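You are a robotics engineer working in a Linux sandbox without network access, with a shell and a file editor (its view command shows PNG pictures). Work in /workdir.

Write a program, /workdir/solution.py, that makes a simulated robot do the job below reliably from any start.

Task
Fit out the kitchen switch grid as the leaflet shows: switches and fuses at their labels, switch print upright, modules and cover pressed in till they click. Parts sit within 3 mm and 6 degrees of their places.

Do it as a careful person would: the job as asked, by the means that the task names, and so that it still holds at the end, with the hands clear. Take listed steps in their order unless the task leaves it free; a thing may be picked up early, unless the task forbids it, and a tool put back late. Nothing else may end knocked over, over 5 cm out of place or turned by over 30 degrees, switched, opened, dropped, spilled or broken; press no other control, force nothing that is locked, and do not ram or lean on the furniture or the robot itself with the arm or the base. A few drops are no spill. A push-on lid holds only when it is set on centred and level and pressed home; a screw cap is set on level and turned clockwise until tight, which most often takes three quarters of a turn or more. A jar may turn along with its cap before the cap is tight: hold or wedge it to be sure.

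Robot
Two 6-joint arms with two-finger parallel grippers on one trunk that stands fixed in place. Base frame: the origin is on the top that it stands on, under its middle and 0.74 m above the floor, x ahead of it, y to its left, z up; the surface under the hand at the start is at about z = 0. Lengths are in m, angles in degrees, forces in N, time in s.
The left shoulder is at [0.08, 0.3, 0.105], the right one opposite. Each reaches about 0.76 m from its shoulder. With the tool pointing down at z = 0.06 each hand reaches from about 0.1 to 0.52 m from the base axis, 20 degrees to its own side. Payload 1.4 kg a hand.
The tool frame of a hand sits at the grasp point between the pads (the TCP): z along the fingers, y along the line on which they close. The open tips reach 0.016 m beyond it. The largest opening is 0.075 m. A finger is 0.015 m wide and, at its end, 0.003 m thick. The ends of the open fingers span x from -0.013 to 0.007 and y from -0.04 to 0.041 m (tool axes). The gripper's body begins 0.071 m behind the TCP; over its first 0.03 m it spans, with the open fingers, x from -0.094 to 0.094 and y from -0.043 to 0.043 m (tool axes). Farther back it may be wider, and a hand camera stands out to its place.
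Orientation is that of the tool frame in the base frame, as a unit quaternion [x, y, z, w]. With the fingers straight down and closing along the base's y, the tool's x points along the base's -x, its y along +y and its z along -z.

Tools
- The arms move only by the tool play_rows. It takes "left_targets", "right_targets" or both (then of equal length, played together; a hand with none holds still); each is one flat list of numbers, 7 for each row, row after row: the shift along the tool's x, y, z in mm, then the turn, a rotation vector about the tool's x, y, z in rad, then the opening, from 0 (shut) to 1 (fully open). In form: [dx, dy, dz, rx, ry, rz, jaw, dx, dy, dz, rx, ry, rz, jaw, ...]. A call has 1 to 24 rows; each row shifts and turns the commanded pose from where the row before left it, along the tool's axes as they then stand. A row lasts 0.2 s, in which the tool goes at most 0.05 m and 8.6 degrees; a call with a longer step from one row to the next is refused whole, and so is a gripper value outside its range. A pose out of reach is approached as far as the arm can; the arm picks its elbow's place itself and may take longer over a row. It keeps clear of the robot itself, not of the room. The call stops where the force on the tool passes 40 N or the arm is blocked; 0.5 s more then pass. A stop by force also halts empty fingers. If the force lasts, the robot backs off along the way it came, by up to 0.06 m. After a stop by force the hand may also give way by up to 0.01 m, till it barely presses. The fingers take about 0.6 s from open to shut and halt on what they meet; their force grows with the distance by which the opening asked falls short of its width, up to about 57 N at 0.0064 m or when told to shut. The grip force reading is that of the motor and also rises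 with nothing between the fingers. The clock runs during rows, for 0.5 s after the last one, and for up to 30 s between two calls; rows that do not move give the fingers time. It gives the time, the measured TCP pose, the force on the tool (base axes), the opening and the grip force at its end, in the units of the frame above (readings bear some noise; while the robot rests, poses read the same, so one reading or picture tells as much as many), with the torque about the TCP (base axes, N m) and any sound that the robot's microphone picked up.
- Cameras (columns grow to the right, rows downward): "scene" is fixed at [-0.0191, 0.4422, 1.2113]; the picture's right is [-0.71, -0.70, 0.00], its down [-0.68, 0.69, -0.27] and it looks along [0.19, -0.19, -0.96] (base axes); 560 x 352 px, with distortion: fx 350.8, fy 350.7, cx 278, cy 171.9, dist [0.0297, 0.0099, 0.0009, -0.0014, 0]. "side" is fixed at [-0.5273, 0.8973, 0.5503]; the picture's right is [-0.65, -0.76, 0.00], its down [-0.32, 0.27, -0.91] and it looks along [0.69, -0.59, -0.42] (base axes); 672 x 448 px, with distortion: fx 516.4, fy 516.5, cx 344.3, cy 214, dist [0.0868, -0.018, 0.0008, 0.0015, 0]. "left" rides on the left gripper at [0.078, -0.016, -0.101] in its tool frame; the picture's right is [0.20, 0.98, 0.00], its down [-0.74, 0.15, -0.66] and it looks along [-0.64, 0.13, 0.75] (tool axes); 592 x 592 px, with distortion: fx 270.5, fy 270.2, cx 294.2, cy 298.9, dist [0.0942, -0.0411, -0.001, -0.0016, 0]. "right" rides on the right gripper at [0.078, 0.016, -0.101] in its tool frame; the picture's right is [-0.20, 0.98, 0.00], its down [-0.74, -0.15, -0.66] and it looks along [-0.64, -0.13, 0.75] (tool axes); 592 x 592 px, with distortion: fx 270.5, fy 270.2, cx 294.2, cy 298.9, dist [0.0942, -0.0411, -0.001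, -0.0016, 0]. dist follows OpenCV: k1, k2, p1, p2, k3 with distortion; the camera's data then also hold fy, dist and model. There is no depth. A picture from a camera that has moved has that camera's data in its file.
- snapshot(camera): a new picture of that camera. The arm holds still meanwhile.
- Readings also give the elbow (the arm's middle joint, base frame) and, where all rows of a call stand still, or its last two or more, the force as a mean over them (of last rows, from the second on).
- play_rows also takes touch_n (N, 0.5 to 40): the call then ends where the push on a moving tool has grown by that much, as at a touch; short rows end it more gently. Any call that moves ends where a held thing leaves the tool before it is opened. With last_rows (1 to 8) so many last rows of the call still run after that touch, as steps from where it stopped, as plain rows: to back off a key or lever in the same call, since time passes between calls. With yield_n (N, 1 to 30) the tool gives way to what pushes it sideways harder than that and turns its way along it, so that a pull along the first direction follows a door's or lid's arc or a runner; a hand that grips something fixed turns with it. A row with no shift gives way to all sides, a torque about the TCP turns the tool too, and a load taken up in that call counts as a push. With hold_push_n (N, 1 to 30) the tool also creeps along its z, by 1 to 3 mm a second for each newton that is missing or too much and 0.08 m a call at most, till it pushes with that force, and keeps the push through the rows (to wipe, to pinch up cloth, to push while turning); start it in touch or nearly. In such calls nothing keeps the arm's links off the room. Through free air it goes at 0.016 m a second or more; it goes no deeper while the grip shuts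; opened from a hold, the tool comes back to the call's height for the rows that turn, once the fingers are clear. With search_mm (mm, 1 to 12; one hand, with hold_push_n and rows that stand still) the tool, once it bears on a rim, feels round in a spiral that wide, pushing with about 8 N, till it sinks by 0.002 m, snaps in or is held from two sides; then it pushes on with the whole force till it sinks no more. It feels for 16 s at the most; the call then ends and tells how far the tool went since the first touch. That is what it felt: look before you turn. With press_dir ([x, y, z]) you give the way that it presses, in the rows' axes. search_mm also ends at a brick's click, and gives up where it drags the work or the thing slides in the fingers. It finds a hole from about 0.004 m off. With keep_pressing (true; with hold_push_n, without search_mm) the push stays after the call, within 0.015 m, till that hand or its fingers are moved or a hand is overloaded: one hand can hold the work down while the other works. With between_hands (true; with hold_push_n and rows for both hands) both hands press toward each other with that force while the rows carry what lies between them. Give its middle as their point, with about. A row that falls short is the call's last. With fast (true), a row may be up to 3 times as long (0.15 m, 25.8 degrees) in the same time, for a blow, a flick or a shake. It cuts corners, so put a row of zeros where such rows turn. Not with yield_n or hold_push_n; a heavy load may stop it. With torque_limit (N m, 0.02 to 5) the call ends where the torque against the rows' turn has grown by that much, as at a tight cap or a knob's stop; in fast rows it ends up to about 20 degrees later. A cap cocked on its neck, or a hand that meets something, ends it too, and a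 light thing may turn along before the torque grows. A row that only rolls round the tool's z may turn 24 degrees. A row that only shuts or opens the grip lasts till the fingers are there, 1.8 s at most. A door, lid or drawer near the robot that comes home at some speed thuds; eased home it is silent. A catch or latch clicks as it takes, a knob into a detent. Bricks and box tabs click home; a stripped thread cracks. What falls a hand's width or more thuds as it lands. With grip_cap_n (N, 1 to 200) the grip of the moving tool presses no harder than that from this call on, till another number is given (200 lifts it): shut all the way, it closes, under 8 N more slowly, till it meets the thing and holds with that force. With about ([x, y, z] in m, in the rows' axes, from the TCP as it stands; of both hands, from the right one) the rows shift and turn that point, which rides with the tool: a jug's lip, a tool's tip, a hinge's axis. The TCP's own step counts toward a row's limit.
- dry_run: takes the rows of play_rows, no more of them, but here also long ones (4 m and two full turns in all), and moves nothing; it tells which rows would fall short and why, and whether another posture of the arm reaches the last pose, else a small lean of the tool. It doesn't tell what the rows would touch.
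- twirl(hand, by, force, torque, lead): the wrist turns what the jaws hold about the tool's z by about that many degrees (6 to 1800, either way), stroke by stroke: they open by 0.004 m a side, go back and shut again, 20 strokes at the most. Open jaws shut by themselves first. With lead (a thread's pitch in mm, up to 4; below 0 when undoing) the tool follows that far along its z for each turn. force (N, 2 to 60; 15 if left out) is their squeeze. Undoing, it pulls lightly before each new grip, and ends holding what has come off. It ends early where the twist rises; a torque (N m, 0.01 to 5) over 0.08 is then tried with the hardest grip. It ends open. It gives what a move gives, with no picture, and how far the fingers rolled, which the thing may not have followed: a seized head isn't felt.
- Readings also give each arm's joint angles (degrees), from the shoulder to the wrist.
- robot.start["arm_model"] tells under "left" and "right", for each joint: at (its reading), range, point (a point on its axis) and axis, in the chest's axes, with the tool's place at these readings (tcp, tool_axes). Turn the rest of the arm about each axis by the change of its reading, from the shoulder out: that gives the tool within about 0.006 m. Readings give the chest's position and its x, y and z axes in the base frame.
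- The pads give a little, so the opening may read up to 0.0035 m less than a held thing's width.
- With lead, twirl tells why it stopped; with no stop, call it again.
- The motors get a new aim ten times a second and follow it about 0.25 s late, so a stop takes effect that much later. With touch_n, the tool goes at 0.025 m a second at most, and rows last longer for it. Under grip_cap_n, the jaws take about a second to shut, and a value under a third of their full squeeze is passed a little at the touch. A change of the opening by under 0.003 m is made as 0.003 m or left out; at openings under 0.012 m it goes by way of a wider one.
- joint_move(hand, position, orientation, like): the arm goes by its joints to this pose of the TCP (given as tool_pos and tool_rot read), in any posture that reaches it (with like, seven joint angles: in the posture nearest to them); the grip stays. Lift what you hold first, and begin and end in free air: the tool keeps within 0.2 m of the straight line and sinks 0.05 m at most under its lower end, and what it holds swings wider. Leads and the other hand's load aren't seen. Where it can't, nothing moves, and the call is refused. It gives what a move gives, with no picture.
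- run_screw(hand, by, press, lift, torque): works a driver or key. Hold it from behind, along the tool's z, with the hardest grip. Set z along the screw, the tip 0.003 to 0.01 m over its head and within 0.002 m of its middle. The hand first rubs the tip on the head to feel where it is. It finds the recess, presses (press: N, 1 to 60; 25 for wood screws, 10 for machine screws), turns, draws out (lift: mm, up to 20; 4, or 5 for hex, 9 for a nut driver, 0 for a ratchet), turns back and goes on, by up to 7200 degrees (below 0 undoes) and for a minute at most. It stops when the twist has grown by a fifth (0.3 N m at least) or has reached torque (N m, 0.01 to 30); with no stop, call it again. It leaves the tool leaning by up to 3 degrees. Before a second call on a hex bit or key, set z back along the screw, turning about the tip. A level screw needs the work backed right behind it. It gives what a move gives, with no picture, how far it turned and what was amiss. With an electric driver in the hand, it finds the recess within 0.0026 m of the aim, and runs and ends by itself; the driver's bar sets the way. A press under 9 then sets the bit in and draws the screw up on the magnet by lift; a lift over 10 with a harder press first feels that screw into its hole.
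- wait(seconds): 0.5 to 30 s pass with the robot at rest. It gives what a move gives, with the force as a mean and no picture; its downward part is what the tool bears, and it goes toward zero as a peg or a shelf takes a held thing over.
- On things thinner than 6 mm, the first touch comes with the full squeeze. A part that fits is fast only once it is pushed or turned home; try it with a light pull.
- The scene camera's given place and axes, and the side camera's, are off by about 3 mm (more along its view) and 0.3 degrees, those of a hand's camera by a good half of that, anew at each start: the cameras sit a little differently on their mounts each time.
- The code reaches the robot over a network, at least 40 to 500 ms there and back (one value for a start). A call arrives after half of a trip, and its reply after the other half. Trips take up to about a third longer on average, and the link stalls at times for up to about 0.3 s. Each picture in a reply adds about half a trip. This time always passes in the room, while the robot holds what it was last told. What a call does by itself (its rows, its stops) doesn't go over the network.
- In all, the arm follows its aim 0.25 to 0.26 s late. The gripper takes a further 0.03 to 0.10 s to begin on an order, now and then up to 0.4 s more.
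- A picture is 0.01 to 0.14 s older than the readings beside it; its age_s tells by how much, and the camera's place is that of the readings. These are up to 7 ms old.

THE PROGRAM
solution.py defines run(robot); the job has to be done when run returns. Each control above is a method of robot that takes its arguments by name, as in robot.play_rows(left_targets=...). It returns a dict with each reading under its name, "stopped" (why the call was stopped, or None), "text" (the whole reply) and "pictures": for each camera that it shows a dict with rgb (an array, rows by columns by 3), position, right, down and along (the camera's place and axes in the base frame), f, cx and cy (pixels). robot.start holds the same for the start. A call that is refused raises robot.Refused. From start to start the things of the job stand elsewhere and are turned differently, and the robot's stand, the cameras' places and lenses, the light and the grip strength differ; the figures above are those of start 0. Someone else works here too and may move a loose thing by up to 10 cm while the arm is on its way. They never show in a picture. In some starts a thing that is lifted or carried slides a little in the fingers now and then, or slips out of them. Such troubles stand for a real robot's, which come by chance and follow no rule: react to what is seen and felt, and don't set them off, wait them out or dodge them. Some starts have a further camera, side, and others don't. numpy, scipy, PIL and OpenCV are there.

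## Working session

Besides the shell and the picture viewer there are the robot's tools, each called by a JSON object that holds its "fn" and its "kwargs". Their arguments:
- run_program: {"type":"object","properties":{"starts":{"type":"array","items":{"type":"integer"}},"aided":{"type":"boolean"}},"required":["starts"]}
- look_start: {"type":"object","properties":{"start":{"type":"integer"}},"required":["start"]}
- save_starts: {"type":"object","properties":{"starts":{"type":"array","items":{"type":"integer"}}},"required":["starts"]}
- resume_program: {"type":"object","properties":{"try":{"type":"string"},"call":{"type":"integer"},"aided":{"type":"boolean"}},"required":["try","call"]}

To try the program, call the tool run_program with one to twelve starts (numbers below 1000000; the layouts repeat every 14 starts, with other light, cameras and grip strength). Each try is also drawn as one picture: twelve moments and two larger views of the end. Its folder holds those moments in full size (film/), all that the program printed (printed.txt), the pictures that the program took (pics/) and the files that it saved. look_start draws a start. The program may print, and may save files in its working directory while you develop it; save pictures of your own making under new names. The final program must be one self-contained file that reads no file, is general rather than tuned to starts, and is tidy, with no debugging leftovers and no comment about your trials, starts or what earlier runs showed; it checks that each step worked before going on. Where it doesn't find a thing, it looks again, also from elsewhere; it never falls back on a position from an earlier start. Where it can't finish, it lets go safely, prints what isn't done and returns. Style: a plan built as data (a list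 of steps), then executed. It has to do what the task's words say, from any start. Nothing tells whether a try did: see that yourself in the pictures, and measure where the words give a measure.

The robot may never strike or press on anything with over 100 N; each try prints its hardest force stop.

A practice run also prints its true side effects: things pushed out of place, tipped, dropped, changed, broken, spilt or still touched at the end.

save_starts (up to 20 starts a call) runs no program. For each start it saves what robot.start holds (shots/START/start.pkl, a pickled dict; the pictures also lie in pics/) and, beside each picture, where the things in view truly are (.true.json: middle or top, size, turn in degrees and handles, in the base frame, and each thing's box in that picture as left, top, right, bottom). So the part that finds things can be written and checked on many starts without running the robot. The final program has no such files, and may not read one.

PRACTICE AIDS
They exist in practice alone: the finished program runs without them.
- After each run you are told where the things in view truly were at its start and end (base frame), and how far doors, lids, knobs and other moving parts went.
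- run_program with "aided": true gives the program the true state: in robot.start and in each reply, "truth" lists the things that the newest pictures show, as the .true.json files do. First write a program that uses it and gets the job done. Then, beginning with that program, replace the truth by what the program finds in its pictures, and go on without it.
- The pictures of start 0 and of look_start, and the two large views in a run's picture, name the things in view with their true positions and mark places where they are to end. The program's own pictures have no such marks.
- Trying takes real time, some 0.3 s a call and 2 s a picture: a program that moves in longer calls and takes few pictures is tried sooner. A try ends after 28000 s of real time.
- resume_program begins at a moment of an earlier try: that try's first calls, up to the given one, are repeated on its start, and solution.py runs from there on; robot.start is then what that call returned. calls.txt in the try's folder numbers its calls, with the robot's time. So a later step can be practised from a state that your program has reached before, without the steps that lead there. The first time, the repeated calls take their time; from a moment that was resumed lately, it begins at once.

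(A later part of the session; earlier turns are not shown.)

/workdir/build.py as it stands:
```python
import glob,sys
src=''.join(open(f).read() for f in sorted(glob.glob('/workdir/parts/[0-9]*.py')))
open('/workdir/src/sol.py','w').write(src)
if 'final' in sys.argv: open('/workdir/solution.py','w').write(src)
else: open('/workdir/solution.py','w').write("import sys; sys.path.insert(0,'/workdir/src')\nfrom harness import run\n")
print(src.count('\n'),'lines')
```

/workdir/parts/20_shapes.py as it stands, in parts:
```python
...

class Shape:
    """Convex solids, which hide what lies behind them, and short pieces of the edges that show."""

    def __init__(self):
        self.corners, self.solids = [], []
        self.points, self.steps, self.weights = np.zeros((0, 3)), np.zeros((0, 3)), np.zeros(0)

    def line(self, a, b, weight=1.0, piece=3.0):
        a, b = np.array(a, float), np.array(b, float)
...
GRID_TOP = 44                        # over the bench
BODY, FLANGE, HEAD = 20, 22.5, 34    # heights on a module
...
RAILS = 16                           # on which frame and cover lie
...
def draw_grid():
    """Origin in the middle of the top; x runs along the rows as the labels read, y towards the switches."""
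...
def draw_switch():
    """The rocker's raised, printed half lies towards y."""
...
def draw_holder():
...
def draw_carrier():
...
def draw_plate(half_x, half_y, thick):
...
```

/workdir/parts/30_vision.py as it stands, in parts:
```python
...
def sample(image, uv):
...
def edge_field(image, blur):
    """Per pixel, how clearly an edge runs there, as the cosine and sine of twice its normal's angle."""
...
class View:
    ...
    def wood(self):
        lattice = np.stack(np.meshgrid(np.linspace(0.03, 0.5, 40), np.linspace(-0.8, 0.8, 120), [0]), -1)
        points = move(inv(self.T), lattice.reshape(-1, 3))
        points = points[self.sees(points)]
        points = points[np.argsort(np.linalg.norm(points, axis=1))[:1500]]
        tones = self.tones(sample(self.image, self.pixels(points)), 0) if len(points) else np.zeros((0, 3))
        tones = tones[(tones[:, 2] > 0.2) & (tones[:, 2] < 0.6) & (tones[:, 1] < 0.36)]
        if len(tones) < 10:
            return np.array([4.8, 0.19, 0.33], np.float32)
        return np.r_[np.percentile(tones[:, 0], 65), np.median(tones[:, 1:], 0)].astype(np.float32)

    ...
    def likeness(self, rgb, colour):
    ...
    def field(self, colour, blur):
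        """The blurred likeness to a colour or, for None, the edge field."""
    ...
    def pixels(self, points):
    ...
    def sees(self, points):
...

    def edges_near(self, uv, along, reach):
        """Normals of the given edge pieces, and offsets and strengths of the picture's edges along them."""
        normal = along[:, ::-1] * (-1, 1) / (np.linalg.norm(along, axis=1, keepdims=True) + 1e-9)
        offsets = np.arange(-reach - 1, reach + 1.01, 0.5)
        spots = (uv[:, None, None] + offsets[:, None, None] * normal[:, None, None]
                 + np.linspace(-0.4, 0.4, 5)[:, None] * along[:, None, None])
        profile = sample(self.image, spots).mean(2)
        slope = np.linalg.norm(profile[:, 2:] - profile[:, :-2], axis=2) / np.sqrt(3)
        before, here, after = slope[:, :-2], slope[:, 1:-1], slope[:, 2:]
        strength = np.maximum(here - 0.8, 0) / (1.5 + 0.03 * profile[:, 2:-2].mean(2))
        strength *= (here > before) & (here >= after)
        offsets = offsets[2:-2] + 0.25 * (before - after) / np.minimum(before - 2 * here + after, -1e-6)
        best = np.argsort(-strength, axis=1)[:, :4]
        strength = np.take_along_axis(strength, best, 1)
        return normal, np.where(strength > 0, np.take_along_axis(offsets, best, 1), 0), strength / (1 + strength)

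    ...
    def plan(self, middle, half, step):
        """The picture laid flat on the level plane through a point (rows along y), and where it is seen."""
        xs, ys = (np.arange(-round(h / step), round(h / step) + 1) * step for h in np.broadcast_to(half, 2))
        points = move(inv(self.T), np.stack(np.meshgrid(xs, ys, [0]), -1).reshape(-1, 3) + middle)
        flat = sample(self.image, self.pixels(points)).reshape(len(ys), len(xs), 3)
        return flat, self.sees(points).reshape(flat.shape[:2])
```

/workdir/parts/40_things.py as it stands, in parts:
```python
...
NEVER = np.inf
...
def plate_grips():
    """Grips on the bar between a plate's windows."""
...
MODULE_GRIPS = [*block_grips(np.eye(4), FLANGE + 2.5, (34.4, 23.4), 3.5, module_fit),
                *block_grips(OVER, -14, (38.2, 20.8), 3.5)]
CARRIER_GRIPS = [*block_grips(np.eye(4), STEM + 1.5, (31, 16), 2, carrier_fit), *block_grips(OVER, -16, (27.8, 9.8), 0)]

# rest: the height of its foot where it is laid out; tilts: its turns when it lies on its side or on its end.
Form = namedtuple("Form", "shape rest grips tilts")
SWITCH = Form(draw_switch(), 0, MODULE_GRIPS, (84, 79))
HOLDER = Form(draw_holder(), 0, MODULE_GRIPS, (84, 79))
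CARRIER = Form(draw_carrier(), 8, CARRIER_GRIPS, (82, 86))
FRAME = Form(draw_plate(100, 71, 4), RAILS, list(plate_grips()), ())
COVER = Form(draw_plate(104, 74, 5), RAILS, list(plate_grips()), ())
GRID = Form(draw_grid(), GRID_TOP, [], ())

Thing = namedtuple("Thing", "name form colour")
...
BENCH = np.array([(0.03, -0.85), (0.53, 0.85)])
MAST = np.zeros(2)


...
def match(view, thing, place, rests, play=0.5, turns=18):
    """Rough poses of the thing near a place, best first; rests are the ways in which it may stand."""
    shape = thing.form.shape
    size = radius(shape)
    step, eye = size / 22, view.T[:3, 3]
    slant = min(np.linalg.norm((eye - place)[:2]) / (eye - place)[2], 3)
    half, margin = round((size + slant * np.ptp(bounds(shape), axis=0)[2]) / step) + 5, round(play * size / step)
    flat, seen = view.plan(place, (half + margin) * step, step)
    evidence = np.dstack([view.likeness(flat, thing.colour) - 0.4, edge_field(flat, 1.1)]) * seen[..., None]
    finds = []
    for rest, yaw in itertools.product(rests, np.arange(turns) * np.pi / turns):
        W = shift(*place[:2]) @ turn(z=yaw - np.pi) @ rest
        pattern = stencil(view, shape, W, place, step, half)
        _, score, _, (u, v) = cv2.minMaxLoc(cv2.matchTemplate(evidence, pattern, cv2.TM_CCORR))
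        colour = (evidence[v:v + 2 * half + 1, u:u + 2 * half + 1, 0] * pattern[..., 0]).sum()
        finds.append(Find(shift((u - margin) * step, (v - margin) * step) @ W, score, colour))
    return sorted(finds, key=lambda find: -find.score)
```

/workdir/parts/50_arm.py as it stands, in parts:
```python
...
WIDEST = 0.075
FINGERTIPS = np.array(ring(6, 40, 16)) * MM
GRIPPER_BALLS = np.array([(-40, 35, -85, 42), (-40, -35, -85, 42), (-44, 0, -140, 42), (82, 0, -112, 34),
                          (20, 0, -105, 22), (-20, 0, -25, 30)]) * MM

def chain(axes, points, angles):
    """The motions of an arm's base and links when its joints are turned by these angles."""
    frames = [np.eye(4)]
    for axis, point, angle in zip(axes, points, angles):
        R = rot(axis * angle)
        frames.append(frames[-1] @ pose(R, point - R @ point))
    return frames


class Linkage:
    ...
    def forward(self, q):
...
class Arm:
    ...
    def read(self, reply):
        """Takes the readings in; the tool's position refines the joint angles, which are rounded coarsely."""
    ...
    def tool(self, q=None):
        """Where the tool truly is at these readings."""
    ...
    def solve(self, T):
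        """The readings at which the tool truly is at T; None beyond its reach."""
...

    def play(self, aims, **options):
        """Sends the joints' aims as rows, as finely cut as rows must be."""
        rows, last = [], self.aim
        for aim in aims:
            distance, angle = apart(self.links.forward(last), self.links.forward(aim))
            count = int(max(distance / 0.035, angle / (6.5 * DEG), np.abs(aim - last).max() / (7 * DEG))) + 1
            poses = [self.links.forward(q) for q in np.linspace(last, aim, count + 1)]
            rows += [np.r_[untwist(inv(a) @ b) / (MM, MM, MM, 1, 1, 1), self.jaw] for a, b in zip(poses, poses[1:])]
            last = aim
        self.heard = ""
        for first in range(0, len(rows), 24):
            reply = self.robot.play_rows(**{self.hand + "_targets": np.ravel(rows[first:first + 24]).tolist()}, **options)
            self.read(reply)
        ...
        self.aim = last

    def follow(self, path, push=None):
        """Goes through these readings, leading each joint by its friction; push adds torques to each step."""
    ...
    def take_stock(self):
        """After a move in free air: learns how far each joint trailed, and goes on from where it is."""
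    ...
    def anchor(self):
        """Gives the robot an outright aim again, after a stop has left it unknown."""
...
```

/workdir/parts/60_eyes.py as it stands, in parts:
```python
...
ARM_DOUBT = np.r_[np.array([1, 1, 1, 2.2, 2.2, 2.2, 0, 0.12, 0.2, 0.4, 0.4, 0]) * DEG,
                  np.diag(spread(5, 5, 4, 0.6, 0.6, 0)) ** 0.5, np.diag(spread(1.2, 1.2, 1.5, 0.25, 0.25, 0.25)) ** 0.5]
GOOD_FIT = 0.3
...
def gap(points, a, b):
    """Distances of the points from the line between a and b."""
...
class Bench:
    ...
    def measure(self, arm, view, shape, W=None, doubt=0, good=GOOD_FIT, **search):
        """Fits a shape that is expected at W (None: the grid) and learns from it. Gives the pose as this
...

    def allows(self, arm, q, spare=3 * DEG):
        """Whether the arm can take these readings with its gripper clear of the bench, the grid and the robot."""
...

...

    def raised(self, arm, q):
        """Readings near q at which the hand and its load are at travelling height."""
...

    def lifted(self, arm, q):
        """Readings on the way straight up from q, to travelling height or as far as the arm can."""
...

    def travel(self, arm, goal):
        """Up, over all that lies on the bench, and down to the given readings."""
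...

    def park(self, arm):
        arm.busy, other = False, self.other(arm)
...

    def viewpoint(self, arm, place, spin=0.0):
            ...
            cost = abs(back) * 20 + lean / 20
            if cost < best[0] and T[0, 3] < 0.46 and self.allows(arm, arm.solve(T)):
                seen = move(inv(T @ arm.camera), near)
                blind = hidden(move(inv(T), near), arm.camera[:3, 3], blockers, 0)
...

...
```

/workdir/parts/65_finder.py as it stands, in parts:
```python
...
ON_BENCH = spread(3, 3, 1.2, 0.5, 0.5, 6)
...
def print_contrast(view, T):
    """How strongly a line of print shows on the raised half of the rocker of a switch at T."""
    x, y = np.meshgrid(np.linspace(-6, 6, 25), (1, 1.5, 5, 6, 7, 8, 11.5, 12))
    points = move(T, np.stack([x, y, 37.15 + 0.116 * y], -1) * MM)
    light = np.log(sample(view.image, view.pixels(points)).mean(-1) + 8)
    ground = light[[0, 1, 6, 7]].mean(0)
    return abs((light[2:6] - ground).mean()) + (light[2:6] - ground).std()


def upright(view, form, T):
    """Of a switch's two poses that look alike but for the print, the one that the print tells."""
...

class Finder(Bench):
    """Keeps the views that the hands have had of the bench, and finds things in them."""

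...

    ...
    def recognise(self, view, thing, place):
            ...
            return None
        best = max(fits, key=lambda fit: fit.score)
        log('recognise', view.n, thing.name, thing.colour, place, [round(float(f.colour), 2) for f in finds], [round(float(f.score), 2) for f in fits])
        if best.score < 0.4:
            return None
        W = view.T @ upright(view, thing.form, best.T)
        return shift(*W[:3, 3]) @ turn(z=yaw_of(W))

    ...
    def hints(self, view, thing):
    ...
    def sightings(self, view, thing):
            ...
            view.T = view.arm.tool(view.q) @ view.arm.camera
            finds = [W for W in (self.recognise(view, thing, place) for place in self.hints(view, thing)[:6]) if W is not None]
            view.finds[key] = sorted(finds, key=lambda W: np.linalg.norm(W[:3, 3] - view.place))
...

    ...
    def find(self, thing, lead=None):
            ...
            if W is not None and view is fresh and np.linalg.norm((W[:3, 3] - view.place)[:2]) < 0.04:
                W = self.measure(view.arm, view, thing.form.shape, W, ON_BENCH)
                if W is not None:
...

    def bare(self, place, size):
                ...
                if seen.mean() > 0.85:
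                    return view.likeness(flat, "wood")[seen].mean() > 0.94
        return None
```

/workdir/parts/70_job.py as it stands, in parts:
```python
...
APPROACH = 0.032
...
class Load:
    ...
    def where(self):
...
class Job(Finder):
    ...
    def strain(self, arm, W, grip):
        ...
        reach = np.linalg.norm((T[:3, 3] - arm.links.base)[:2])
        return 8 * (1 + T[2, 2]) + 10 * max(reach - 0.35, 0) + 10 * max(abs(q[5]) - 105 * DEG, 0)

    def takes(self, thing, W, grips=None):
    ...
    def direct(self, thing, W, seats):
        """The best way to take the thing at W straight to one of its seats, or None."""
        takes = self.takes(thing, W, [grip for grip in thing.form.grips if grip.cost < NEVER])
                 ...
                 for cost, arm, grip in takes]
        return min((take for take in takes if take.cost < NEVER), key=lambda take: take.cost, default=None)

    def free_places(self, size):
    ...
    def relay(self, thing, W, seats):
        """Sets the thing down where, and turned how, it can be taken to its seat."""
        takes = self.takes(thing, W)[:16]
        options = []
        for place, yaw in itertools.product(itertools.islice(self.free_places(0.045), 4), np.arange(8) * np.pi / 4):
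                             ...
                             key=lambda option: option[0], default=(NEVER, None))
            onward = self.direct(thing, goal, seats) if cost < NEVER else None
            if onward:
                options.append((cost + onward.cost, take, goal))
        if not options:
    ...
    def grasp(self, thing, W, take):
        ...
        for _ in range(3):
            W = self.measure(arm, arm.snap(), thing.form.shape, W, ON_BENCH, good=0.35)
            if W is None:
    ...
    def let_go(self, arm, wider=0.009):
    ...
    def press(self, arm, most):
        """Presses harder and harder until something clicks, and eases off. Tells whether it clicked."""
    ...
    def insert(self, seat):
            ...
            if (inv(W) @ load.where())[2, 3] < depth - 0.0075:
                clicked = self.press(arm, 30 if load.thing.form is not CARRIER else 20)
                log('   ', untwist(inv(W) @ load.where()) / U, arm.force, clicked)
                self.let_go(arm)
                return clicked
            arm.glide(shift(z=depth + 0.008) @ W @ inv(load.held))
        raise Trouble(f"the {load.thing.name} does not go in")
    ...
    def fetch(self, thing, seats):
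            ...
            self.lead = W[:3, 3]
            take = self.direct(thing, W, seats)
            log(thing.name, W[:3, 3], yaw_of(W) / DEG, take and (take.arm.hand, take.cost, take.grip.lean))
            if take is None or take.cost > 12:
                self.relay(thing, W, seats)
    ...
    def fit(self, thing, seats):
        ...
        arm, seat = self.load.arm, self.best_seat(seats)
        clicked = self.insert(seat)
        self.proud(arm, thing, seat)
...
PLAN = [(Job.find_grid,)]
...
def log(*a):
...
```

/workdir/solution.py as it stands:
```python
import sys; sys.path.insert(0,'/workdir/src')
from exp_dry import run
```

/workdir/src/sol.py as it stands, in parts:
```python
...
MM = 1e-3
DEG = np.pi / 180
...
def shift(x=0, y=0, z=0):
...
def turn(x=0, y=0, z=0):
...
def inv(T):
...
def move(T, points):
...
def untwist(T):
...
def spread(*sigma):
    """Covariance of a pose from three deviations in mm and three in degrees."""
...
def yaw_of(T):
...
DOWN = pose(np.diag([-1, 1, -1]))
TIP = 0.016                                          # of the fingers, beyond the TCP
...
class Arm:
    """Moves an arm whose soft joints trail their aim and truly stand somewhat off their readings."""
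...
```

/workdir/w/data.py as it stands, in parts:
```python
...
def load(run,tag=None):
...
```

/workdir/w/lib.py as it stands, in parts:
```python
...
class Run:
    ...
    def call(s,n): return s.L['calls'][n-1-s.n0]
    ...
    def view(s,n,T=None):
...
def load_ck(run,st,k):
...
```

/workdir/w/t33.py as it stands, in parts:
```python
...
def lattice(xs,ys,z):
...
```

```bash
cd /workdir && python - <<'E'
import re
def sub(f,a,b,n=1):
    s=open(f).read(); assert s.count(a)>=1,(f,a); open(f,'w').write(s.replace(a,b) if n==0 else s.replace(a,b,n))
f='parts/20_shapes.py'
sub(f,'''class Shape:''','''def lattice(xs, ys, z=0):
    return np.stack(np.meshgrid(xs, ys, z), -1).reshape(-1, 3)


class Shape:''')
f='parts/30_vision.py'
sub(f,'''        lattice = np.stack(np.meshgrid(np.linspace(0.03, 0.5, 40), np.linspace(-0.8, 0.8, 120), [0]), -1)
        points = move(inv(self.T), lattice.reshape(-1, 3))
''','''        points = move(inv(self.T), lattice(np.linspace(0.03, 0.5, 40), np.linspace(-0.8, 0.8, 120)))
''')
sub(f,"np.stack(np.meshgrid(xs, ys, [0]), -1).reshape(-1, 3) + middle","lattice(xs, ys) + middle")
sub(f,'''    def edges_near(''','''    def tones_at(self, points):
        return self.tones(sample(self.image, self.pixels(points)))

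    def stands_out(self, shape, T, colour):
        """How much more of the colour shows within the shape's outline than round it."""
        inside = np.zeros(self.rgb.shape[:2], np.uint8)
        for corners in shape.corners:
            hull = cv2.convexHull((self.pixels(move(T, corners)) * 8).round().astype(np.int32))
            cv2.fillConvexPoly(inside, hull, 1, shift=3)
        rim = cv2.dilate(inside, np.ones((9, 9))) - cv2.dilate(inside, np.ones((3, 3)))
        like = self.field(colour, 0.5)
        return cv2.mean(like, cv2.erode(inside, np.ones((3, 3))))[0] - cv2.mean(like, rim)[0]

    def edges_near(''')
f='parts/40_things.py'
sub(f,'''# rest: the height of its foot where it is laid out; tilts: its turns when it lies on its side or on its end.
Form = namedtuple("Form", "shape rest grips tilts")
SWITCH = Form(draw_switch(), 0, MODULE_GRIPS, (84, 79))
HOLDER = Form(draw_holder(), 0, MODULE_GRIPS, (84, 79))
CARRIER = Form(draw_carrier(), 8, CARRIER_GRIPS, (82, 86))
FRAME = Form(draw_plate(100, 71, 4), RAILS, list(plate_grips()), ())
COVER = Form(draw_plate(104, 74, 5), RAILS, list(plate_grips()), ())
GRID = Form(draw_grid(), GRID_TOP, [], ())
''','''

def rocker(xs, ys):
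    points = lattice(xs, ys, 37.15)
    return (points + np.outer(points[:, 1], (0, 0, 0.116))) * MM


def plate_face(z):
    return lattice(np.linspace(-90, 90, 13), (-62, 0, 62), z) * MM


# rest: the height of its foot where it is laid out; face: points on its top; tilts: its turns when it lies on its
# side or on its end.
Form = namedtuple("Form", "shape rest face grips tilts")
SWITCH = Form(draw_switch(), 0, rocker(np.linspace(-7, 7, 6), np.linspace(-11, 11, 10)), MODULE_GRIPS, (84, 79))
HOLDER = Form(draw_holder(), 0, lattice((-9, 9), np.linspace(-15, 15, 12), HEAD) * MM, MODULE_GRIPS, (84, 79))
CARRIER = Form(draw_carrier(), 8, lattice(np.linspace(-6, 6, 9), np.linspace(-13, 13, 18), 30) * MM, CARRIER_GRIPS, (82, 86))
FRAME = Form(draw_plate(100, 71, 4), RAILS, plate_face(4), list(plate_grips()), ())
COVER = Form(draw_plate(104, 74, 5), RAILS, plate_face(5), list(plate_grips()), ())
GRID = Form(draw_grid(), GRID_TOP, None, [], ())
POCKET = lattice((-2, 0, 2), np.linspace(-9, 9, 7), HEAD) * MM
''')
sub(f,'''MAST = np.zeros(2)
''','''

def hue(thing):
    return "plain" if thing.colour in ("black", "grey", "white") else thing.colour
''')
sub(f,"view.likeness(flat, thing.colour) - 0.4","view.likeness(flat, hue(thing)) - 0.4")
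f='parts/65_finder.py'
sub(f,'''    x, y = np.meshgrid(np.linspace(-6, 6, 25), (1, 1.5, 5, 6, 7, 8, 11.5, 12))
    points = move(T, np.stack([x, y, 37.15 + 0.116 * y], -1) * MM)
    light = np.log(sample(view.image, view.pixels(points)).mean(-1) + 8)
''','''    light = view.tones_at(move(T, rocker(np.linspace(-6, 6, 25), (1, 1.5, 5, 6, 7, 8, 11.5, 12))))[:, 0].reshape(8, -1)
''')
sub(f,'''class Finder(''','''def genuine(view, thing, fit):
    """Whether what was fitted has the thing's own marks: its colour, and a pocket or print on its top."""
    form, T = thing.form, fit.T
    face = move(T, form.face)
    seen = view.sees(face)
    if seen.mean() < 0.6:
        return False
    tones = view.tones_at(face[seen])
    tones = tones[np.argsort(tones[:, 0])]
    brightness, redness, _ = np.median(tones[:len(tones) // 2], 0)
    outline = view.stands_out(form.shape, T, hue(thing))
    hollow = np.median(view.tones_at(move(T, POCKET))[:, 0]) - np.median(view.tones_at(move(T, HOLDER.face))[:, 0]) < -0.55
    log('  genuine', view.n, thing.name, thing.colour, (view.T @ T)[:2, 3], np.array([fit.score, outline, brightness, redness, hollow, tones[-len(tones) // 12, 0] - brightness]))
    if form is SWITCH:
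        ink = print_contrast(view, T)
        shade = hue(thing) != "plain" or (ink - brightness > 0.95) == (thing.colour == "black")
        return fit.score > 0.2 and outline > 0.5 and not hollow and ink > 0.14 and shade
    if form is HOLDER:
        return fit.score > 0.42 and outline > 0.15 and hollow and brightness > -0.4
    if form is CARRIER:
        colour = "red" if redness > 0.42 else "brown" if redness > 0.03 else "black"
        return fit.score > 0.33 and outline > 0.15 and colour == thing.colour and tones[-len(tones) // 12, 0] > brightness + 0.35
    return fit.score > 0.3 and outline > 0.35 and (brightness < -0.25) == (thing.colour == "black")


class Finder(''')
s=open(f).read(); a=s.index("        best = max(fits, key"); b=s.index("        return shift(*W[:3, 3]) @ turn(z=yaw_of(W))")
s=s[:a]+'''        best = max(fits, key=lambda fit: fit.score)
        best = best._replace(T=upright(view, thing.form, best.T))
        if best.score < 0.2 or not genuine(view, thing, best):
            return None
        W = view.T @ best.T
'''+s[b:]
s=s.replace("W = self.measure(view.arm, view, thing.form.shape, W, ON_BENCH)","W = self.measure(view.arm, view, thing.form.shape, W, ON_BENCH, good=0.2)")
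s=s.replace('''                    return view.likeness(flat, "wood")[seen].mean() > 0.94''','''                    foreign = (view.likeness(flat, "wood") < 0.02) | (np.linalg.norm(edge_field(flat, 1), axis=2) > 0.6)
                    return foreign[seen].mean() < 0.02''')
s=s.replace("self.hints(view, thing)[:6]","self.hints(view, thing)[:8]")
open(f,'w').write(s)

f='parts/50_arm.py'
s=open(f).read(); a=s.index("GRIPPER_BALLS ="); b=s.index("def chain(")
s=s[:a]+'''GRIPPER_BALLS = np.array([(0, 0, -6, 23), (-36, 0, -50, 83), (86, 0, -82, 25)]) * MM    # as the robot guards itself
GRIPPER_BODY = np.vstack([lattice((-78, -43, -8), np.linspace(-88, 88, 9), -62), lattice(-86, (-35, 0, 35), (-100, -150)),
                          lattice((60, 98), (-36, 0, 36), (-85, -125))]) * MM


'''+s[b:]
s=s.replace('''    def play(self, aims''','''    def rows(self, path):
        poses = [self.links.forward(q) for q in path]
        return [np.r_[untwist(inv(a) @ b) / (MM, MM, MM, 1, 1, 1), self.jaw] for a, b in zip(poses, poses[1:])]

    def accepts(self, path):
        """Whether the robot would go through these readings."""
        rows = self.rows([self.aim] + path[::-1][::len(path) // 24 + 1][::-1])
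        return "fall short" not in self.robot.dry_run(**{self.hand + "_targets": np.ravel(rows).tolist()})["text"]

    def play(self, aims''')
s=s.replace('''            poses = [self.links.forward(q) for q in np.linspace(last, aim, count + 1)]
            rows += [np.r_[untwist(inv(a) @ b) / (MM, MM, MM, 1, 1, 1), self.jaw] for a, b in zip(poses, poses[1:])]
''','''            rows += self.rows(np.linspace(last, aim, count + 1))
''')
open(f,'w').write(s)

f='parts/60_eyes.py'
s=open(f).read(); a=s.index("    def allows("); b=s.index("    def raised(")
s=s[:a]+'''    def clearance(self, arm, q):
        """Roughly how far the gripper stays from the rest of the robot, with the other arm parked."""
        balls, radii = move(arm.tool(q), GRIPPER_BALLS[:, :3]), GRIPPER_BALLS[:, 3]
        other, foot = self.other(arm), arm.links.base
        (_, shoulder, _), (_, elbow, _) = arm.links.rods(q)[:2]
        rods = [(foot + (0, 0, 0.05), shoulder, 0.032), (shoulder, elbow, 0.015), (np.zeros(3), np.array([0, 0, 0.9]), 0.064)]
        rods += [(each.links.base + (-0.01, -0.072, 0.013), each.links.base + (-0.01, 0.072, 0.013), 0.042) for each in self.arms]
        rods += other.links.rods(other.parked)[:3]
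        return min((gap(balls, a, b) - radii - r).min() for a, b, r in rods)

    def allows(self, arm, q, spare=3 * DEG, clearance=-0.015):
        """Whether the arm can take these readings with its gripper clear of the bench, the grid and the robot."""
        if q is None or (q < arm.links.low + spare).any() or (q > arm.links.high - spare).any():
            return False
        if any(np.abs(q - barred).max() < 3 * DEG for barred in arm.barred):
            return False
        return self.room(move(arm.tool(q), GRIPPER_BODY), 0.022).min() > 0.005 and self.clearance(arm, q) > clearance

    def room(self, points, cover):
        """How far the points are from the grid, and from the bench were it covered so high."""
        points, heights = move(inv(self.grid), points), points[:, 2]
        boxes = ((0.1, 0.07, 0), (0.08, 0.055, cover))
        return np.min([heights - cover] + [np.linalg.norm(np.maximum(np.c_[np.abs(points[:, :2]), points[:, 2]] - box, 0), axis=1)
                                           for box in boxes], 0)

'''+s[b:]
a=s.index("    def travel("); b=s.index("    def park(")
s=s[:a]+'''    def route(self, arm, goal):
        """Up, over all that lies on the bench, and down to the given readings."""
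        if self.other(arm).busy:
            self.park(self.other(arm))
        up, down = self.lifted(arm, arm.goal), self.lifted(arm, goal)[::-1]
        count = int(np.abs(down[0] - up[-1]).max() / (6 * DEG)) + 2
        return up[1:] + [self.raised(arm, q) for q in np.linspace(up[-1], down[0], count)] + down

    def travel(self, arm, goal):
        path, arm.busy = self.route(arm, goal), True
        arm.follow(path + [goal])
        if arm.adrift:
            arm.anchor()
        arm.take_stock()

'''+s[b:]
s=s.replace("self.allows(arm, arm.solve(T)):\n                seen","self.allows(arm, arm.solve(T), clearance=0.02):\n                seen")
s=s.replace("np.diag(spread(5, 5, 4, 0.6, 0.6, 0))","np.diag(spread(8, 8, 4, 0.6, 0.6, 0))")
open(f,'w').write(s)

f='parts/70_job.py'
s=open(f).read()
s=s.replace('''        return 8 * (1 + T[2, 2]) + 10 * max(reach - 0.35, 0) + 10 * max(abs(q[5]) - 105 * DEG, 0)
''','''        return (8 * (1 + T[2, 2]) + 10 * max(reach - 0.35, 0) + 10 * max(abs(q[5]) - 105 * DEG, 0)
                + 100 * max(0.02 - self.clearance(arm, q), 0))

    def feasible(self, take, W):
        """Asks the robot about a grip that brings the gripper near its body."""
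        arm, T = take.arm, W @ take.grip.pose
        if self.clearance(arm, arm.solve(T)) > 0.03:
            return True
        arm.jaw = (take.grip.width + 0.011) / WIDEST
        if arm.accepts(self.route(arm, arm.solve(shift(z=APPROACH) @ T)) + [arm.solve(shift(z=-0.002) @ T)]):
            return True
        log('refused', arm.hand, take.grip.lean, take.grip.width, self.clearance(arm, arm.solve(T)))
        arm.barred.append(arm.solve(T))
        return False
''')
s=s.replace('''        """The best way to take the thing at W straight to one of its seats, or None."""''','''        """The ways to take the thing at W straight to one of its seats, the best first."""''')
s=s.replace('''        return min((take for take in takes if take.cost < NEVER), key=lambda take: take.cost, default=None)
''','''        return sorted((take for take in takes if take.cost < 12), key=lambda take: take.cost)
''')
s=s.replace('''        takes = self.takes(thing, W)[:16]
''','''        takes = list(itertools.islice((take for take in self.takes(thing, W) if self.feasible(take, W)), 8))
''')
s=s.replace('''            onward = self.direct(thing, goal, seats) if cost < NEVER else None
            if onward:
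                options.append((cost + onward.cost, take, goal))''','''            options += [(cost + onward.cost, take, goal) for onward in (self.direct(thing, goal, seats)[:1] if cost < NEVER else ())]''')
s=s.replace('''            take = self.direct(thing, W, seats)
''','''            take = next((take for take in self.direct(thing, W, seats) if self.feasible(take, W)), None)
''').replace("if take is None or take.cost > 12:","if take is None:")
s=s.replace("ON_BENCH, good=0.35)","ON_BENCH, good=0.25)")
s=s.replace('''                log('   ', untwist(inv(W) @ load.where()) / U, arm.force, clicked)
                self.let_go(arm)
                return clicked
''','''                log('   ', untwist(inv(W) @ load.where()) / U, arm.force, clicked)
                if clicked or load.thing.form is CARRIER:
                    return self.let_go(arm)
''').replace("self.press(arm, 30 if load.thing.form is not CARRIER else 20)","self.press(arm, 40 if load.thing.form is not CARRIER else 20)").replace("        clicked = self.insert(seat)","        self.insert(seat)")
open(f,'w').write(s)
E
python build.py && cd w && python - <<'E'
from lib import *
job=load_ck(11,0,11); r=Run(11,0)
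import time
for n in (395,412):
    v=r.view(n); 
    flat,seen=v.plan(np.array([.16,.02,0]),.045,.003); e=np.linalg.norm(edge_field(flat,1),axis=2); print(n,(v.likeness(flat,'wood')<.02).mean(),e.max(),(e>.6).mean())
    flat,seen=v.plan(np.array([.14,-.08,0]),.045,.003); e=np.linalg.norm(edge_field(flat,1),axis=2); print(n,(v.likeness(flat,'wood')<.02).mean(),e.max(),(e>.6).mean())
for st,W in ((0,shift(.1225,.2,0)@turn(z=-62.8*DEG)),(4,shift(.1324,-.344,0)@turn(z=-78.7*DEG))):
    job=load_ck(11,st,11); t=time.time(); T=job.takes(PLAN[11][1],W); print(time.time()-t)
    for k in T[:10]: print(st,k.arm.hand,round(k.cost,2),k.grip.lean,k.grip.width,round(job.clearance(k.arm,k.arm.solve(W@k.grip.pose)),3),(k.arm.solve(W@k.grip.pose)/DEG).round())
E
```

```text
1519 lines
395 0.0 0.92192096 0.11550468262226847
395 0.06763787721123829 0.9905928 0.6867845993756504
412 0.0 0.9074349 0.10509885535900104
412 0.061394380853277836 0.9892782 0.7107180020811654
0.11028194427490234
0 left 1.88 -20 0.0344 0.006 [-59.   0.  41. -20.   2.  -4.]
0 left 2.29 -20 0.0234 0.002 [-20. -14.  53. -23. -13.  45.]
0 left 2.55 -10 0.0234 -0.004 [-28. -23.  55. -24.  -7.  55.]
0 left 2.9 0 0.0234 -0.009 [-39. -30.  56. -24.   1.  66.]
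0 left 3.4 10 0.0234 -0.013 [-52. -34.  56. -22.  11.  79.]
0 left 3.96 20 0.0234 -0.015 [-67. -33.  56. -19.  21.  94.]
0 right 7.97 20 0.0234 -0.015 [ 85.  51. -41. -21. -17. -56.]
0 right 8.17 40 0.0344 -0.003 [ 77.  32.  -1. -63.  25.  33.]
0 right 8.5 30 0.0344 -0.014 [ 79.  38. -15. -47.  18.  34.]
0 right 8.52 30 0.0234 -0.014 [ 88.  44. -27. -33. -26. -57.]
0.0841822624206543
4 right 2.84 -20 0.0234 -0.004 [-10. -12.  51. -24.  -8.  23.]
4 right 3.49 -10 0.0234 -0.014 [-15. -23.  54. -25.  -5.  28.]
4 right 3.51 -20 0.0344 -0.01 [-58. -11.  50. -24.   5. -17.]
4 right 4.29 -30 0.0344 -0.012 [-61.   0.  46. -21.   7. -13.]
4 right 5.3 -40 0.0344 -0.014 [-63.  12.  43. -19.   9. -10.]
```

```bash
cd /workdir && sed -i 's/axis=2) > 0.6)/axis=2) > 0.9)/; s/return foreign\[seen\].mean() < 0.02/return foreign[seen].mean() < 0.03/' parts/65_finder.py && python build.py && cat > w/s.sh <<'E'
#!/bin/bash
# summary of a run's tries
for d in /workdir/runs/$(printf %03d $1)_start${2:-*}; do echo "== $(basename $d): $(grep -E '=== step' $d/log.txt | awk '{printf "%s@%s ", $4, $1}' | tr -d '[]')"; grep -E "TROUBLE|STOPPED|REFUSED|Error|end t|relay" $d/log.txt | cut -c1-130 | head -${3:-14}; done
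E
chmod +x w/s.sh
```

```text
1519 lines
```

{"fn": "run_program", "kwargs": {"starts": [0,4]}}

```text
start 0: the program ran to its end; ended at 1183 s after 615 calls; force stops 0; side effects: none; picture: runs/013_start0/film.png
truly, at the start (base frame, m): thirteen amp fuse carrier middle [0.137, -0.158, 0.023], turned 155.0 degrees; three amp fuse carrier middle [0.12, -0.086, 0.023], turned 155.0 degrees; three amp fuse carrier middle [0.179, -0.178, 0.023], turned 155.0 degrees; thirteen amp fuse carrier middle [0.204, -0.125, 0.023], turned 155.0 degrees; five amp fuse carrier middle [0.162, -0.106, 0.023], turned 155.0 degrees; thirteen amp fuse carrier middle [0.096, -0.139, 0.023], turned 155.0 degrees; locking frame middle [0.435, 0.607, 0.018], turned -96.0 degrees; oven switch module middle [0.404, 0.425, 0.019], turned -103.0 degrees; hob switch module middle [0.126, 0.485, 0.019], turned -70.0 degrees; hood switch module middle [0.313, 0.568, 0.019], turned -93.0 degrees; microwave switch module middle [0.239, 0.651, 0.019], turned -51.0 degrees; fridge switch module middle [0.109, 0.542, 0.019], turned -113.0 degrees; washer switch module middle [0.317, 0.462, 0.019], turned -87.0 degrees; fuse module middle [0.119, 0.2, 0.017], turned -62.0 degrees; fuse module middle [0.156, 0.06, 0.017], turned -78.0 degrees; fuse module middle [0.09, 0.076, 0.017], turned -81.0 degrees
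truly, at the end (base frame, m): thirteen amp fuse carrier middle [0.137, -0.158, 0.023], turned 155.0 degrees; three amp fuse carrier middle [0.12, -0.086, 0.023], turned 155.0 degrees; three amp fuse carrier middle [0.179, -0.178, 0.023], turned 155.0 degrees; thirteen amp fuse carrier middle [0.204, -0.125, 0.023], turned 155.0 degrees; five amp fuse carrier middle [0.162, -0.106, 0.023], turned 155.0 degrees; thirteen amp fuse carrier middle [0.096, -0.139, 0.023], turned 155.0 degrees; locking frame middle [0.435, 0.607, 0.018], turned -96.0 degrees; oven switch module middle [0.299, 0.365, 0.044], turned -90.0 degrees; hob switch module middle [0.299, 0.339, 0.044], turned -90.0 degrees; hood switch module middle [0.299, 0.313, 0.044], turned -90.0 degrees; microwave switch module middle [0.299, 0.287, 0.044], turned -90.0 degrees; fridge switch module middle [0.299, 0.261, 0.044], turned -90.0 degrees; washer switch module middle [0.299, 0.235, 0.044], turned -90.0 degrees; fuse module middle [0.231, 0.261, 0.042], turned -90.0 degrees; fuse module middle [0.231, 0.339, 0.041], turned -90.0 degrees; fuse module middle [0.09, 0.076, 0.017], turned -81.0 degrees

start 4: the program ran to its end; ended at 684 s after 451 calls; force stops 0; side effects: none; picture: runs/013_start4/film.png
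truly, at the start (base frame, m): thirteen amp fuse carrier middle [0.185, -0.646, 0.023], turned -147.0 degrees; three amp fuse carrier middle [0.114, -0.622, 0.023], turned -147.0 degrees; three amp fuse carrier middle [0.223, -0.621, 0.023], turned -147.0 degrees; thirteen amp fuse carrier middle [0.192, -0.572, 0.023], turned -147.0 degrees; five amp fuse carrier middle [0.153, -0.597, 0.023], turned -147.0 degrees; thirteen amp fuse carrier middle [0.146, -0.671, 0.023], turned -147.0 degrees; locking frame middle [0.407, 0.097, 0.018], turned -92.0 degrees; oven switch module middle [0.279, 0.056, 0.019], turned -93.0 degrees; hob switch module middle [0.12, -0.055, 0.019], turned -124.0 degrees; hood switch module middle [0.275, 0.124, 0.019], turned -89.0 degrees; microwave switch module middle [0.194, 0.115, 0.019], turned -74.0 degrees; fridge switch module middle [0.216, 0.0, 0.019], turned -72.0 degrees; washer switch module middle [0.407, -0.089, 0.019], turned -118.0 degrees; fuse module middle [0.143, -0.353, 0.017], turned -79.0 degrees; fuse module middle [0.107, -0.436, 0.017], turned -63.0 degrees; fuse module middle [0.085, -0.496, 0.017], turned -118.0 degrees
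truly, at the end (base frame, m): thirteen amp fuse carrier middle [0.185, -0.646, 0.023], turned -147.0 degrees; three amp fuse carrier middle [0.114, -0.622, 0.023], turned -147.0 degrees; three amp fuse carrier middle [0.223, -0.621, 0.023], turned -147.0 degrees; thirteen amp fuse carrier middle [0.192, -0.572, 0.023], turned -147.0 degrees; five amp fuse carrier middle [0.153, -0.597, 0.023], turned -147.0 degrees; thirteen amp fuse carrier middle [0.146, -0.671, 0.023], turned -147.0 degrees; locking frame middle [0.407, 0.097, 0.018], turned -92.0 degrees; oven switch module middle [0.299, -0.135, 0.044], turned -90.0 degrees; hob switch module middle [0.299, -0.161, 0.044], turned -90.0 degrees; hood switch module middle [0.299, -0.187, 0.044], turned -90.0 degrees; microwave switch module middle [0.299, -0.213, 0.044], turned -90.0 degrees; fridge switch module middle [0.299, -0.239, 0.043], turned -91.0 degrees; washer switch module middle [0.299, -0.265, 0.044], turned -90.0 degrees; fuse module middle [0.143, -0.353, 0.017], turned -79.0 degrees; fuse module middle [0.231, -0.213, 0.042], turned 89.0 degrees; fuse module middle [0.231, -0.239, 0.042], turned 90.0 degrees
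```

```bash
cd /workdir; w/s.sh 13
```

```text
== 013_start0: 0@0 1@16 2@45 3@69 4@93 5@123 6@152 7@176 8@213 9@249 10@278 11@329 12@497 
[356] TROUBLE the fuse module is not to be seen
[403] TROUBLE the fuse module is not to be seen
[428] relay 8.8146 right 40 [0.2  0.02 0.  ] -135.0
[524] TROUBLE the fuse module is not to be seen
[553] TROUBLE the fuse module is not to be seen
[582] TROUBLE the fuse module is not to be seen
[611] TROUBLE the fuse module is not to be seen
[615] end t 1182.6 real 944 cpu 96
== 013_start4: 0@0 1@16 2@43 3@103 4@137 5@167 6@200 7@233 8@261 9@293 10@323 11@395 12@433 
[176] TROUBLE the jaws did not close on the fridge switch
[331] TROUBLE the fuse module is out of reach
[336] TROUBLE the fuse module is out of reach
[340] TROUBLE the fuse module is out of reach
[436] TROUBLE the fuse module is out of reach
[440] TROUBLE the fuse module is out of reach
[444] TROUBLE the fuse module is out of reach
[448] TROUBLE the fuse module is out of reach
[451] end t 683.9 real 563 cpu 53
```

```bash
cd /workdir && awk '/=== step 5 /,/=== step 6 /' runs/013_start4/log.txt | grep -v genuine | cut -c1-150 | head -14; awk '/=== step 10 /,/=== step 11 /' runs/013_start4/log.txt | grep -v genuine | cut -c1-150 | head -16;  awk '/=== step 11 /,/=== step 12 /' runs/013_start0/log.txt | grep -E "genuine.*\[0.(0[6-9]|1 |1[01]) +0.0[6-9]\]|refused|relay|fuse module \[" | cut -c1-150 | head -30
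```

```text
[167] === step 5 t 271.4 real 204
[170]   measure part 170 0.43 [-0.05  0.12 -0.24  0.22  0.08  0.11] ('at', array([209.  ,  10.59,  -0.71]), np.float64(-71.3))
[170] fridge switch [ 0.21  0.01 -0.  ] -71.3334 ('right', np.float64(5.9745573967262544e-05), 0)
[172]   measure part 172 0.51 [-0.72 -0.25  0.83 -0.15  0.78 -1.23] ('at', array([208.6 ,  11.08,  -0.04]), np.float64(-72.5))
[172] pick 0.0029 1.513
[176] opening 0.0394 [-0.7  0.   1.6] [-0.88 -0.   -0.6   0.   -0.02 -0.  ]
[176] TROUBLE the jaws did not close on the fridge switch
[180]   measure part 180 0.42 [-0.07 -0.03 -0.18  0.17  0.19  0.69] ('at', array([211.93,   9.94,  -0.55]), np.float64(-70.4))
[180] fridge switch [ 0.21  0.01 -0.  ] -70.414 ('right', np.float64(7.260576728906898e-05), 0)
[182]   measure part 182 0.52 [-0.8   0.09  0.43 -0.21  0.7  -1.04] ('at', array([211.79,  10.61,  -0.19]), np.float64(-71.4))
[182] pick 0.0011 1.241
[185] opening 0.033 [1.  2.2 3.4] [ 0.01  0.    1.29  0.    0.07 -0.  ]
[187] in hand 0.56 [-0.33 -0.07 -0.43  0.35 -0.77  0.07] 0.033
[189] in hand 0.45 [ 0.09 -0.   -0.03  0.05  0.18 -0.33] 0.033
[323] === step 10 t 508.1 real 411
[326]   measure part 326 0.54 [-1.    0.03 -0.39 -0.18 -0.91 -0.58] ('at', array([ 137.48, -342.85,    0.1 ]), np.float64(-79.3))
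[327] refused right -10 0.0344 -0.0136
[327] fuse module [ 0.14 -0.34  0.  ] -79.3167 None
[328] refused right -10 0.0234 -0.0094
[329] refused right -20 0.0344 -0.0065
[330] refused right -30 0.0344 -0.0085
[331] refused right -40 0.0344 -0.0107
[331] TROUBLE the fuse module is out of reach
[335]   measure part 335 0.53 [-0.09  0.13  0.11 -0.21 -0.11  0.06] ('at', array([ 137.52, -342.33,    1.15]), np.float64(-78.3))
[335] fuse module [ 0.14 -0.34  0.  ] -78.3342 None
[336] refused right -20 0.0234 0.0006
[336] TROUBLE the fuse module is out of reach
[340]   measure part 340 0.51 [-2.47  0.09  0.92 -0.24 -0.13 -0.23] ('at', array([ 137.35, -342.86,    0.19]), np.float64(-78.5))
[340] fuse module [ 0.14 -0.34  0.  ] -78.4785 None
[340] TROUBLE the fuse module is out of reach
[354]   genuine 354 fuse module white [0.09 0.08] [ 0.65  0.59  0.4  -0.19  1.    0.04]
[398]   genuine 398 fuse module white [0.09 0.08] [ 0.66  0.71  0.63 -0.14  1.    0.05]
[421]   genuine 421 fuse module white [0.09 0.08] [ 0.64  0.22  0.58 -0.23  1.    0.02]
[421] fuse module [0.12 0.2  0.  ] -62.5955 None
[422] refused left -20 0.0344 0.0023
[423] refused left -20 0.0234 -0.0024
[424] refused left -10 0.0234 -0.0085
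[425] refused left 0 0.0234 -0.0133
[428] relay 8.8146 right 40 [0.2  0.02 0.  ] -135.0
[456]   genuine 456 fuse module white [0.09 0.07] [ 0.56  0.84  0.57 -0.22  1.    0.02]
[459] fuse module [0.2  0.02 0.  ] -133.5676 ('left', np.float64(0.5001136824515457), 0)
```

```bash
cd /workdir/w && python - <<'E'
from lib import *
r=Run(13,4)
for n in (175,176): c=r.call(n); print(n,len(c[1]['right_targets'])//7,c[2]['t'],c[2]['right_opening'],c[2]['right_finger_force'])
for n in (327,328,329,330,331,336): print(r.call(n)[2]['text'][26:260])
r=Run(13,0)
for n in (422,423): print(r.call(n)[2]['text'][26:260])
E
cd /workdir; cat > src/exp_dry.py <<'E'
import pickle,numpy as np,glob,itertools,re
import sol
from sol import *
def run(robot):
    out=[]
    for st,k,hand,W in ((4,10,1,shift(.1375,-.3428,0)@turn(z=-79*DEG)),(0,11,0,shift(.1225,.2,0)@turn(z=-62.8*DEG))):
        class Un(pickle.Unpickler):
            def persistent_load(s,i): return robot if i=='robot' else getattr(sol,i)
        job=Un(open(glob.glob(f'/workdir/runs/013_start{st}/ck{k:02d}_*.pkl')[0],'rb')).load()[0]
        arm=job.arms[hand]; arm.aim=arm.goal=Arm(robot,arm.hand).motors; job.other(arm).busy=False
        for angle,lean,off,skew_ in itertools.product((0,90,180,270),range(-50,31,10),(0,-10,10),(0,-15,15)):
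            w=(34.4,23.4)[angle%180>0]
            if angle%180==0: off*=.6
            G=turn(z=angle*DEG)@DOWN@shift(off*MM,0,-(25+6*abs(np.sin(lean*DEG)))*MM)@turn(z=skew_*DEG)@turn(y=-lean*DEG)@shift(z=-TIP)
            T=W@G; q=arm.solve(T)
            if not job.allows(arm,q,clearance=-.03) or not job.allows(arm,arm.solve(shift(z=APPROACH)@T),clearance=-.03): continue
            arm.jaw=(w+11)*MM/WIDEST
            ok=arm.accepts(job.route(arm,arm.solve(shift(z=APPROACH)@T))+[arm.solve(shift(z=-.002)@T)])
            out.append((st,angle,lean,off,skew_,job.clearance(arm,q),ok,q))
    pickle.dump(out,open('dry.pkl','wb'))
E
echo "import sys; sys.path.insert(0,'/workdir/src')
from exp_dry import run" > solution.py
```

```text
175 1 283.9 0.045 0.2
176 1 285.4 0.0394 56.8
t: row 8, 9, 10 (row 8: the arm would meet the robot's body; short by 0.01 m and 1.0 degrees; no clear posture reaches the last pose from here)
t: row 5, 6, 7, 8, 9 (row 5: the arm would meet the robot's body; short by 0.006 m and 4.0 degrees; no clear posture reaches the last pose from here; it does with the tool turned by [15.0, 3.0, -2.0] degrees about the base axes)
t: row 8, 9 (row 8: the arm would meet the robot's body; short by 0.007 m and 0.0 degrees; no clear posture reaches the last pose from here)
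t: row 9, 10 (row 9: the arm would meet the robot's body; short by 0.008 m and 0.0 degrees; no clear posture reaches the last pose from here)
t: row 9, 10 (row 9: the arm would meet the robot's body; short by 0.01 m and 0.0 degrees; no clear posture reaches the last pose from here)
t: row 5, 6, 7, 8, 9 (row 5: the arm would meet the robot's body; short by 0.005 m and 4.0 degrees; no clear posture reaches the last pose from here; it does with the tool turned by [7.0, 13.0, -3.0] degrees about the base axes)
: row 7 (row 7: the arm would meet the robot's body; short by 0.026 m and 0.0 degrees; no clear posture reaches the last pose from here; it does with the tool turned by [-6.0, 12.0, 5.0] degrees about the base axes)
: row 12, 13 (row 12: the arm would meet the robot's body; short by 0.004 m and 0.0 degrees; no clear posture reaches the last pose from here)
```

{"fn": "run_program", "kwargs": {"starts": [4]}}

```text
start 4: the program ran to its end; ended at 29 s after 207 calls; force stops 0; side effects: none; picture: runs/014_start4/film.png
truly, at the start (base frame, m): thirteen amp fuse carrier middle [0.185, -0.646, 0.023], turned -147.0 degrees; three amp fuse carrier middle [0.114, -0.622, 0.023], turned -147.0 degrees; three amp fuse carrier middle [0.223, -0.621, 0.023], turned -147.0 degrees; thirteen amp fuse carrier middle [0.192, -0.572, 0.023], turned -147.0 degrees; five amp fuse carrier middle [0.153, -0.597, 0.023], turned -147.0 degrees; thirteen amp fuse carrier middle [0.146, -0.671, 0.023], turned -147.0 degrees; locking frame middle [0.407, 0.097, 0.018], turned -92.0 degrees; oven switch module middle [0.279, 0.056, 0.019], turned -93.0 degrees; hob switch module middle [0.12, -0.055, 0.019], turned -124.0 degrees; hood switch module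 middle [0.275, 0.124, 0.019], turned -89.0 degrees; microwave switch module middle [0.194, 0.115, 0.019], turned -74.0 degrees; fridge switch module middle [0.216, 0.0, 0.019], turned -72.0 degrees; washer switch module middle [0.407, -0.089, 0.019], turned -118.0 degrees; fuse module middle [0.143, -0.353, 0.017], turned -79.0 degrees; fuse module middle [0.107, -0.436, 0.017], turned -63.0 degrees; fuse module middle [0.085, -0.496, 0.017], turned -118.0 degrees
truly, at the end (base frame, m): thirteen amp fuse carrier middle [0.185, -0.646, 0.023], turned -147.0 degrees; three amp fuse carrier middle [0.114, -0.622, 0.023], turned -147.0 degrees; three amp fuse carrier middle [0.223, -0.621, 0.023], turned -147.0 degrees; thirteen amp fuse carrier middle [0.192, -0.572, 0.023], turned -147.0 degrees; five amp fuse carrier middle [0.153, -0.597, 0.023], turned -147.0 degrees; thirteen amp fuse carrier middle [0.146, -0.671, 0.023], turned -147.0 degrees; locking frame middle [0.407, 0.097, 0.018], turned -92.0 degrees; oven switch module middle [0.279, 0.056, 0.019], turned -93.0 degrees; hob switch module middle [0.12, -0.055, 0.019], turned -124.0 degrees; hood switch module middle [0.275, 0.124, 0.019], turned -89.0 degrees; microwave switch module middle [0.194, 0.115, 0.019], turned -74.0 degrees; fridge switch module middle [0.216, 0.0, 0.019], turned -72.0 degrees; washer switch module middle [0.407, -0.089, 0.019], turned -118.0 degrees; fuse module middle [0.143, -0.353, 0.017], turned -79.0 degrees; fuse module middle [0.107, -0.436, 0.017], turned -63.0 degrees; fuse module middle [0.085, -0.496, 0.017], turned -118.0 degrees
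```

```bash
cd /workdir; python - <<'E'
import pickle,numpy as np
out=pickle.load(open('runs/014_start4/dry.pkl','rb'))
for st in (4,0):
    o=[x for x in out if x[0]==st]; print(st,len(o),'accepted:',[(a,l,f,s,round(c*1000)) for _,a,l,f,s,c,ok,q in o if ok])
    print('best refused',sorted([round(x[5]*1000) for x in o if not x[6]])[-12:])
E
```

```text
4 87 accepted: [(90, -20, -10, -15, 8)]
best refused [2, 3, 3, 4, 5, 6, 6, 6, 7, 8, 8, 11]
0 120 accepted: [(0, -30, 0.0, 0, 18), (0, -30, 0.0, -15, 21), (0, -30, -6.0, 0, 24), (0, -30, -6.0, -15, 26), (0, -30, -6.0, 15, 17), (0, -30, 6.0, -15, 16), (0, -20, 0.0, 0, 9), (0, -20, 0.0, -15, 11), (0, -20, -6.0, 0, 14), (0, -20, -6.0, -15, 16), (0, -20, -6.0, 15, 15), (0, -20, 6.0, -15, 6), (0, -10, 0.0, -15, -10), (0, -10, -6.0, -15, -5), (0, -10, -6.0, 15, 0), (90, -20, 0, 15, 16), (90, -20, -10, 0, 9), (90, -20, -10, 15, 20), (90, -10, 0, 15, 8), (90, -10, -10, 15, 12)]
best refused [0, 2, 4, 4, 4, 5, 5, 6, 10, 11, 11, 13]
```

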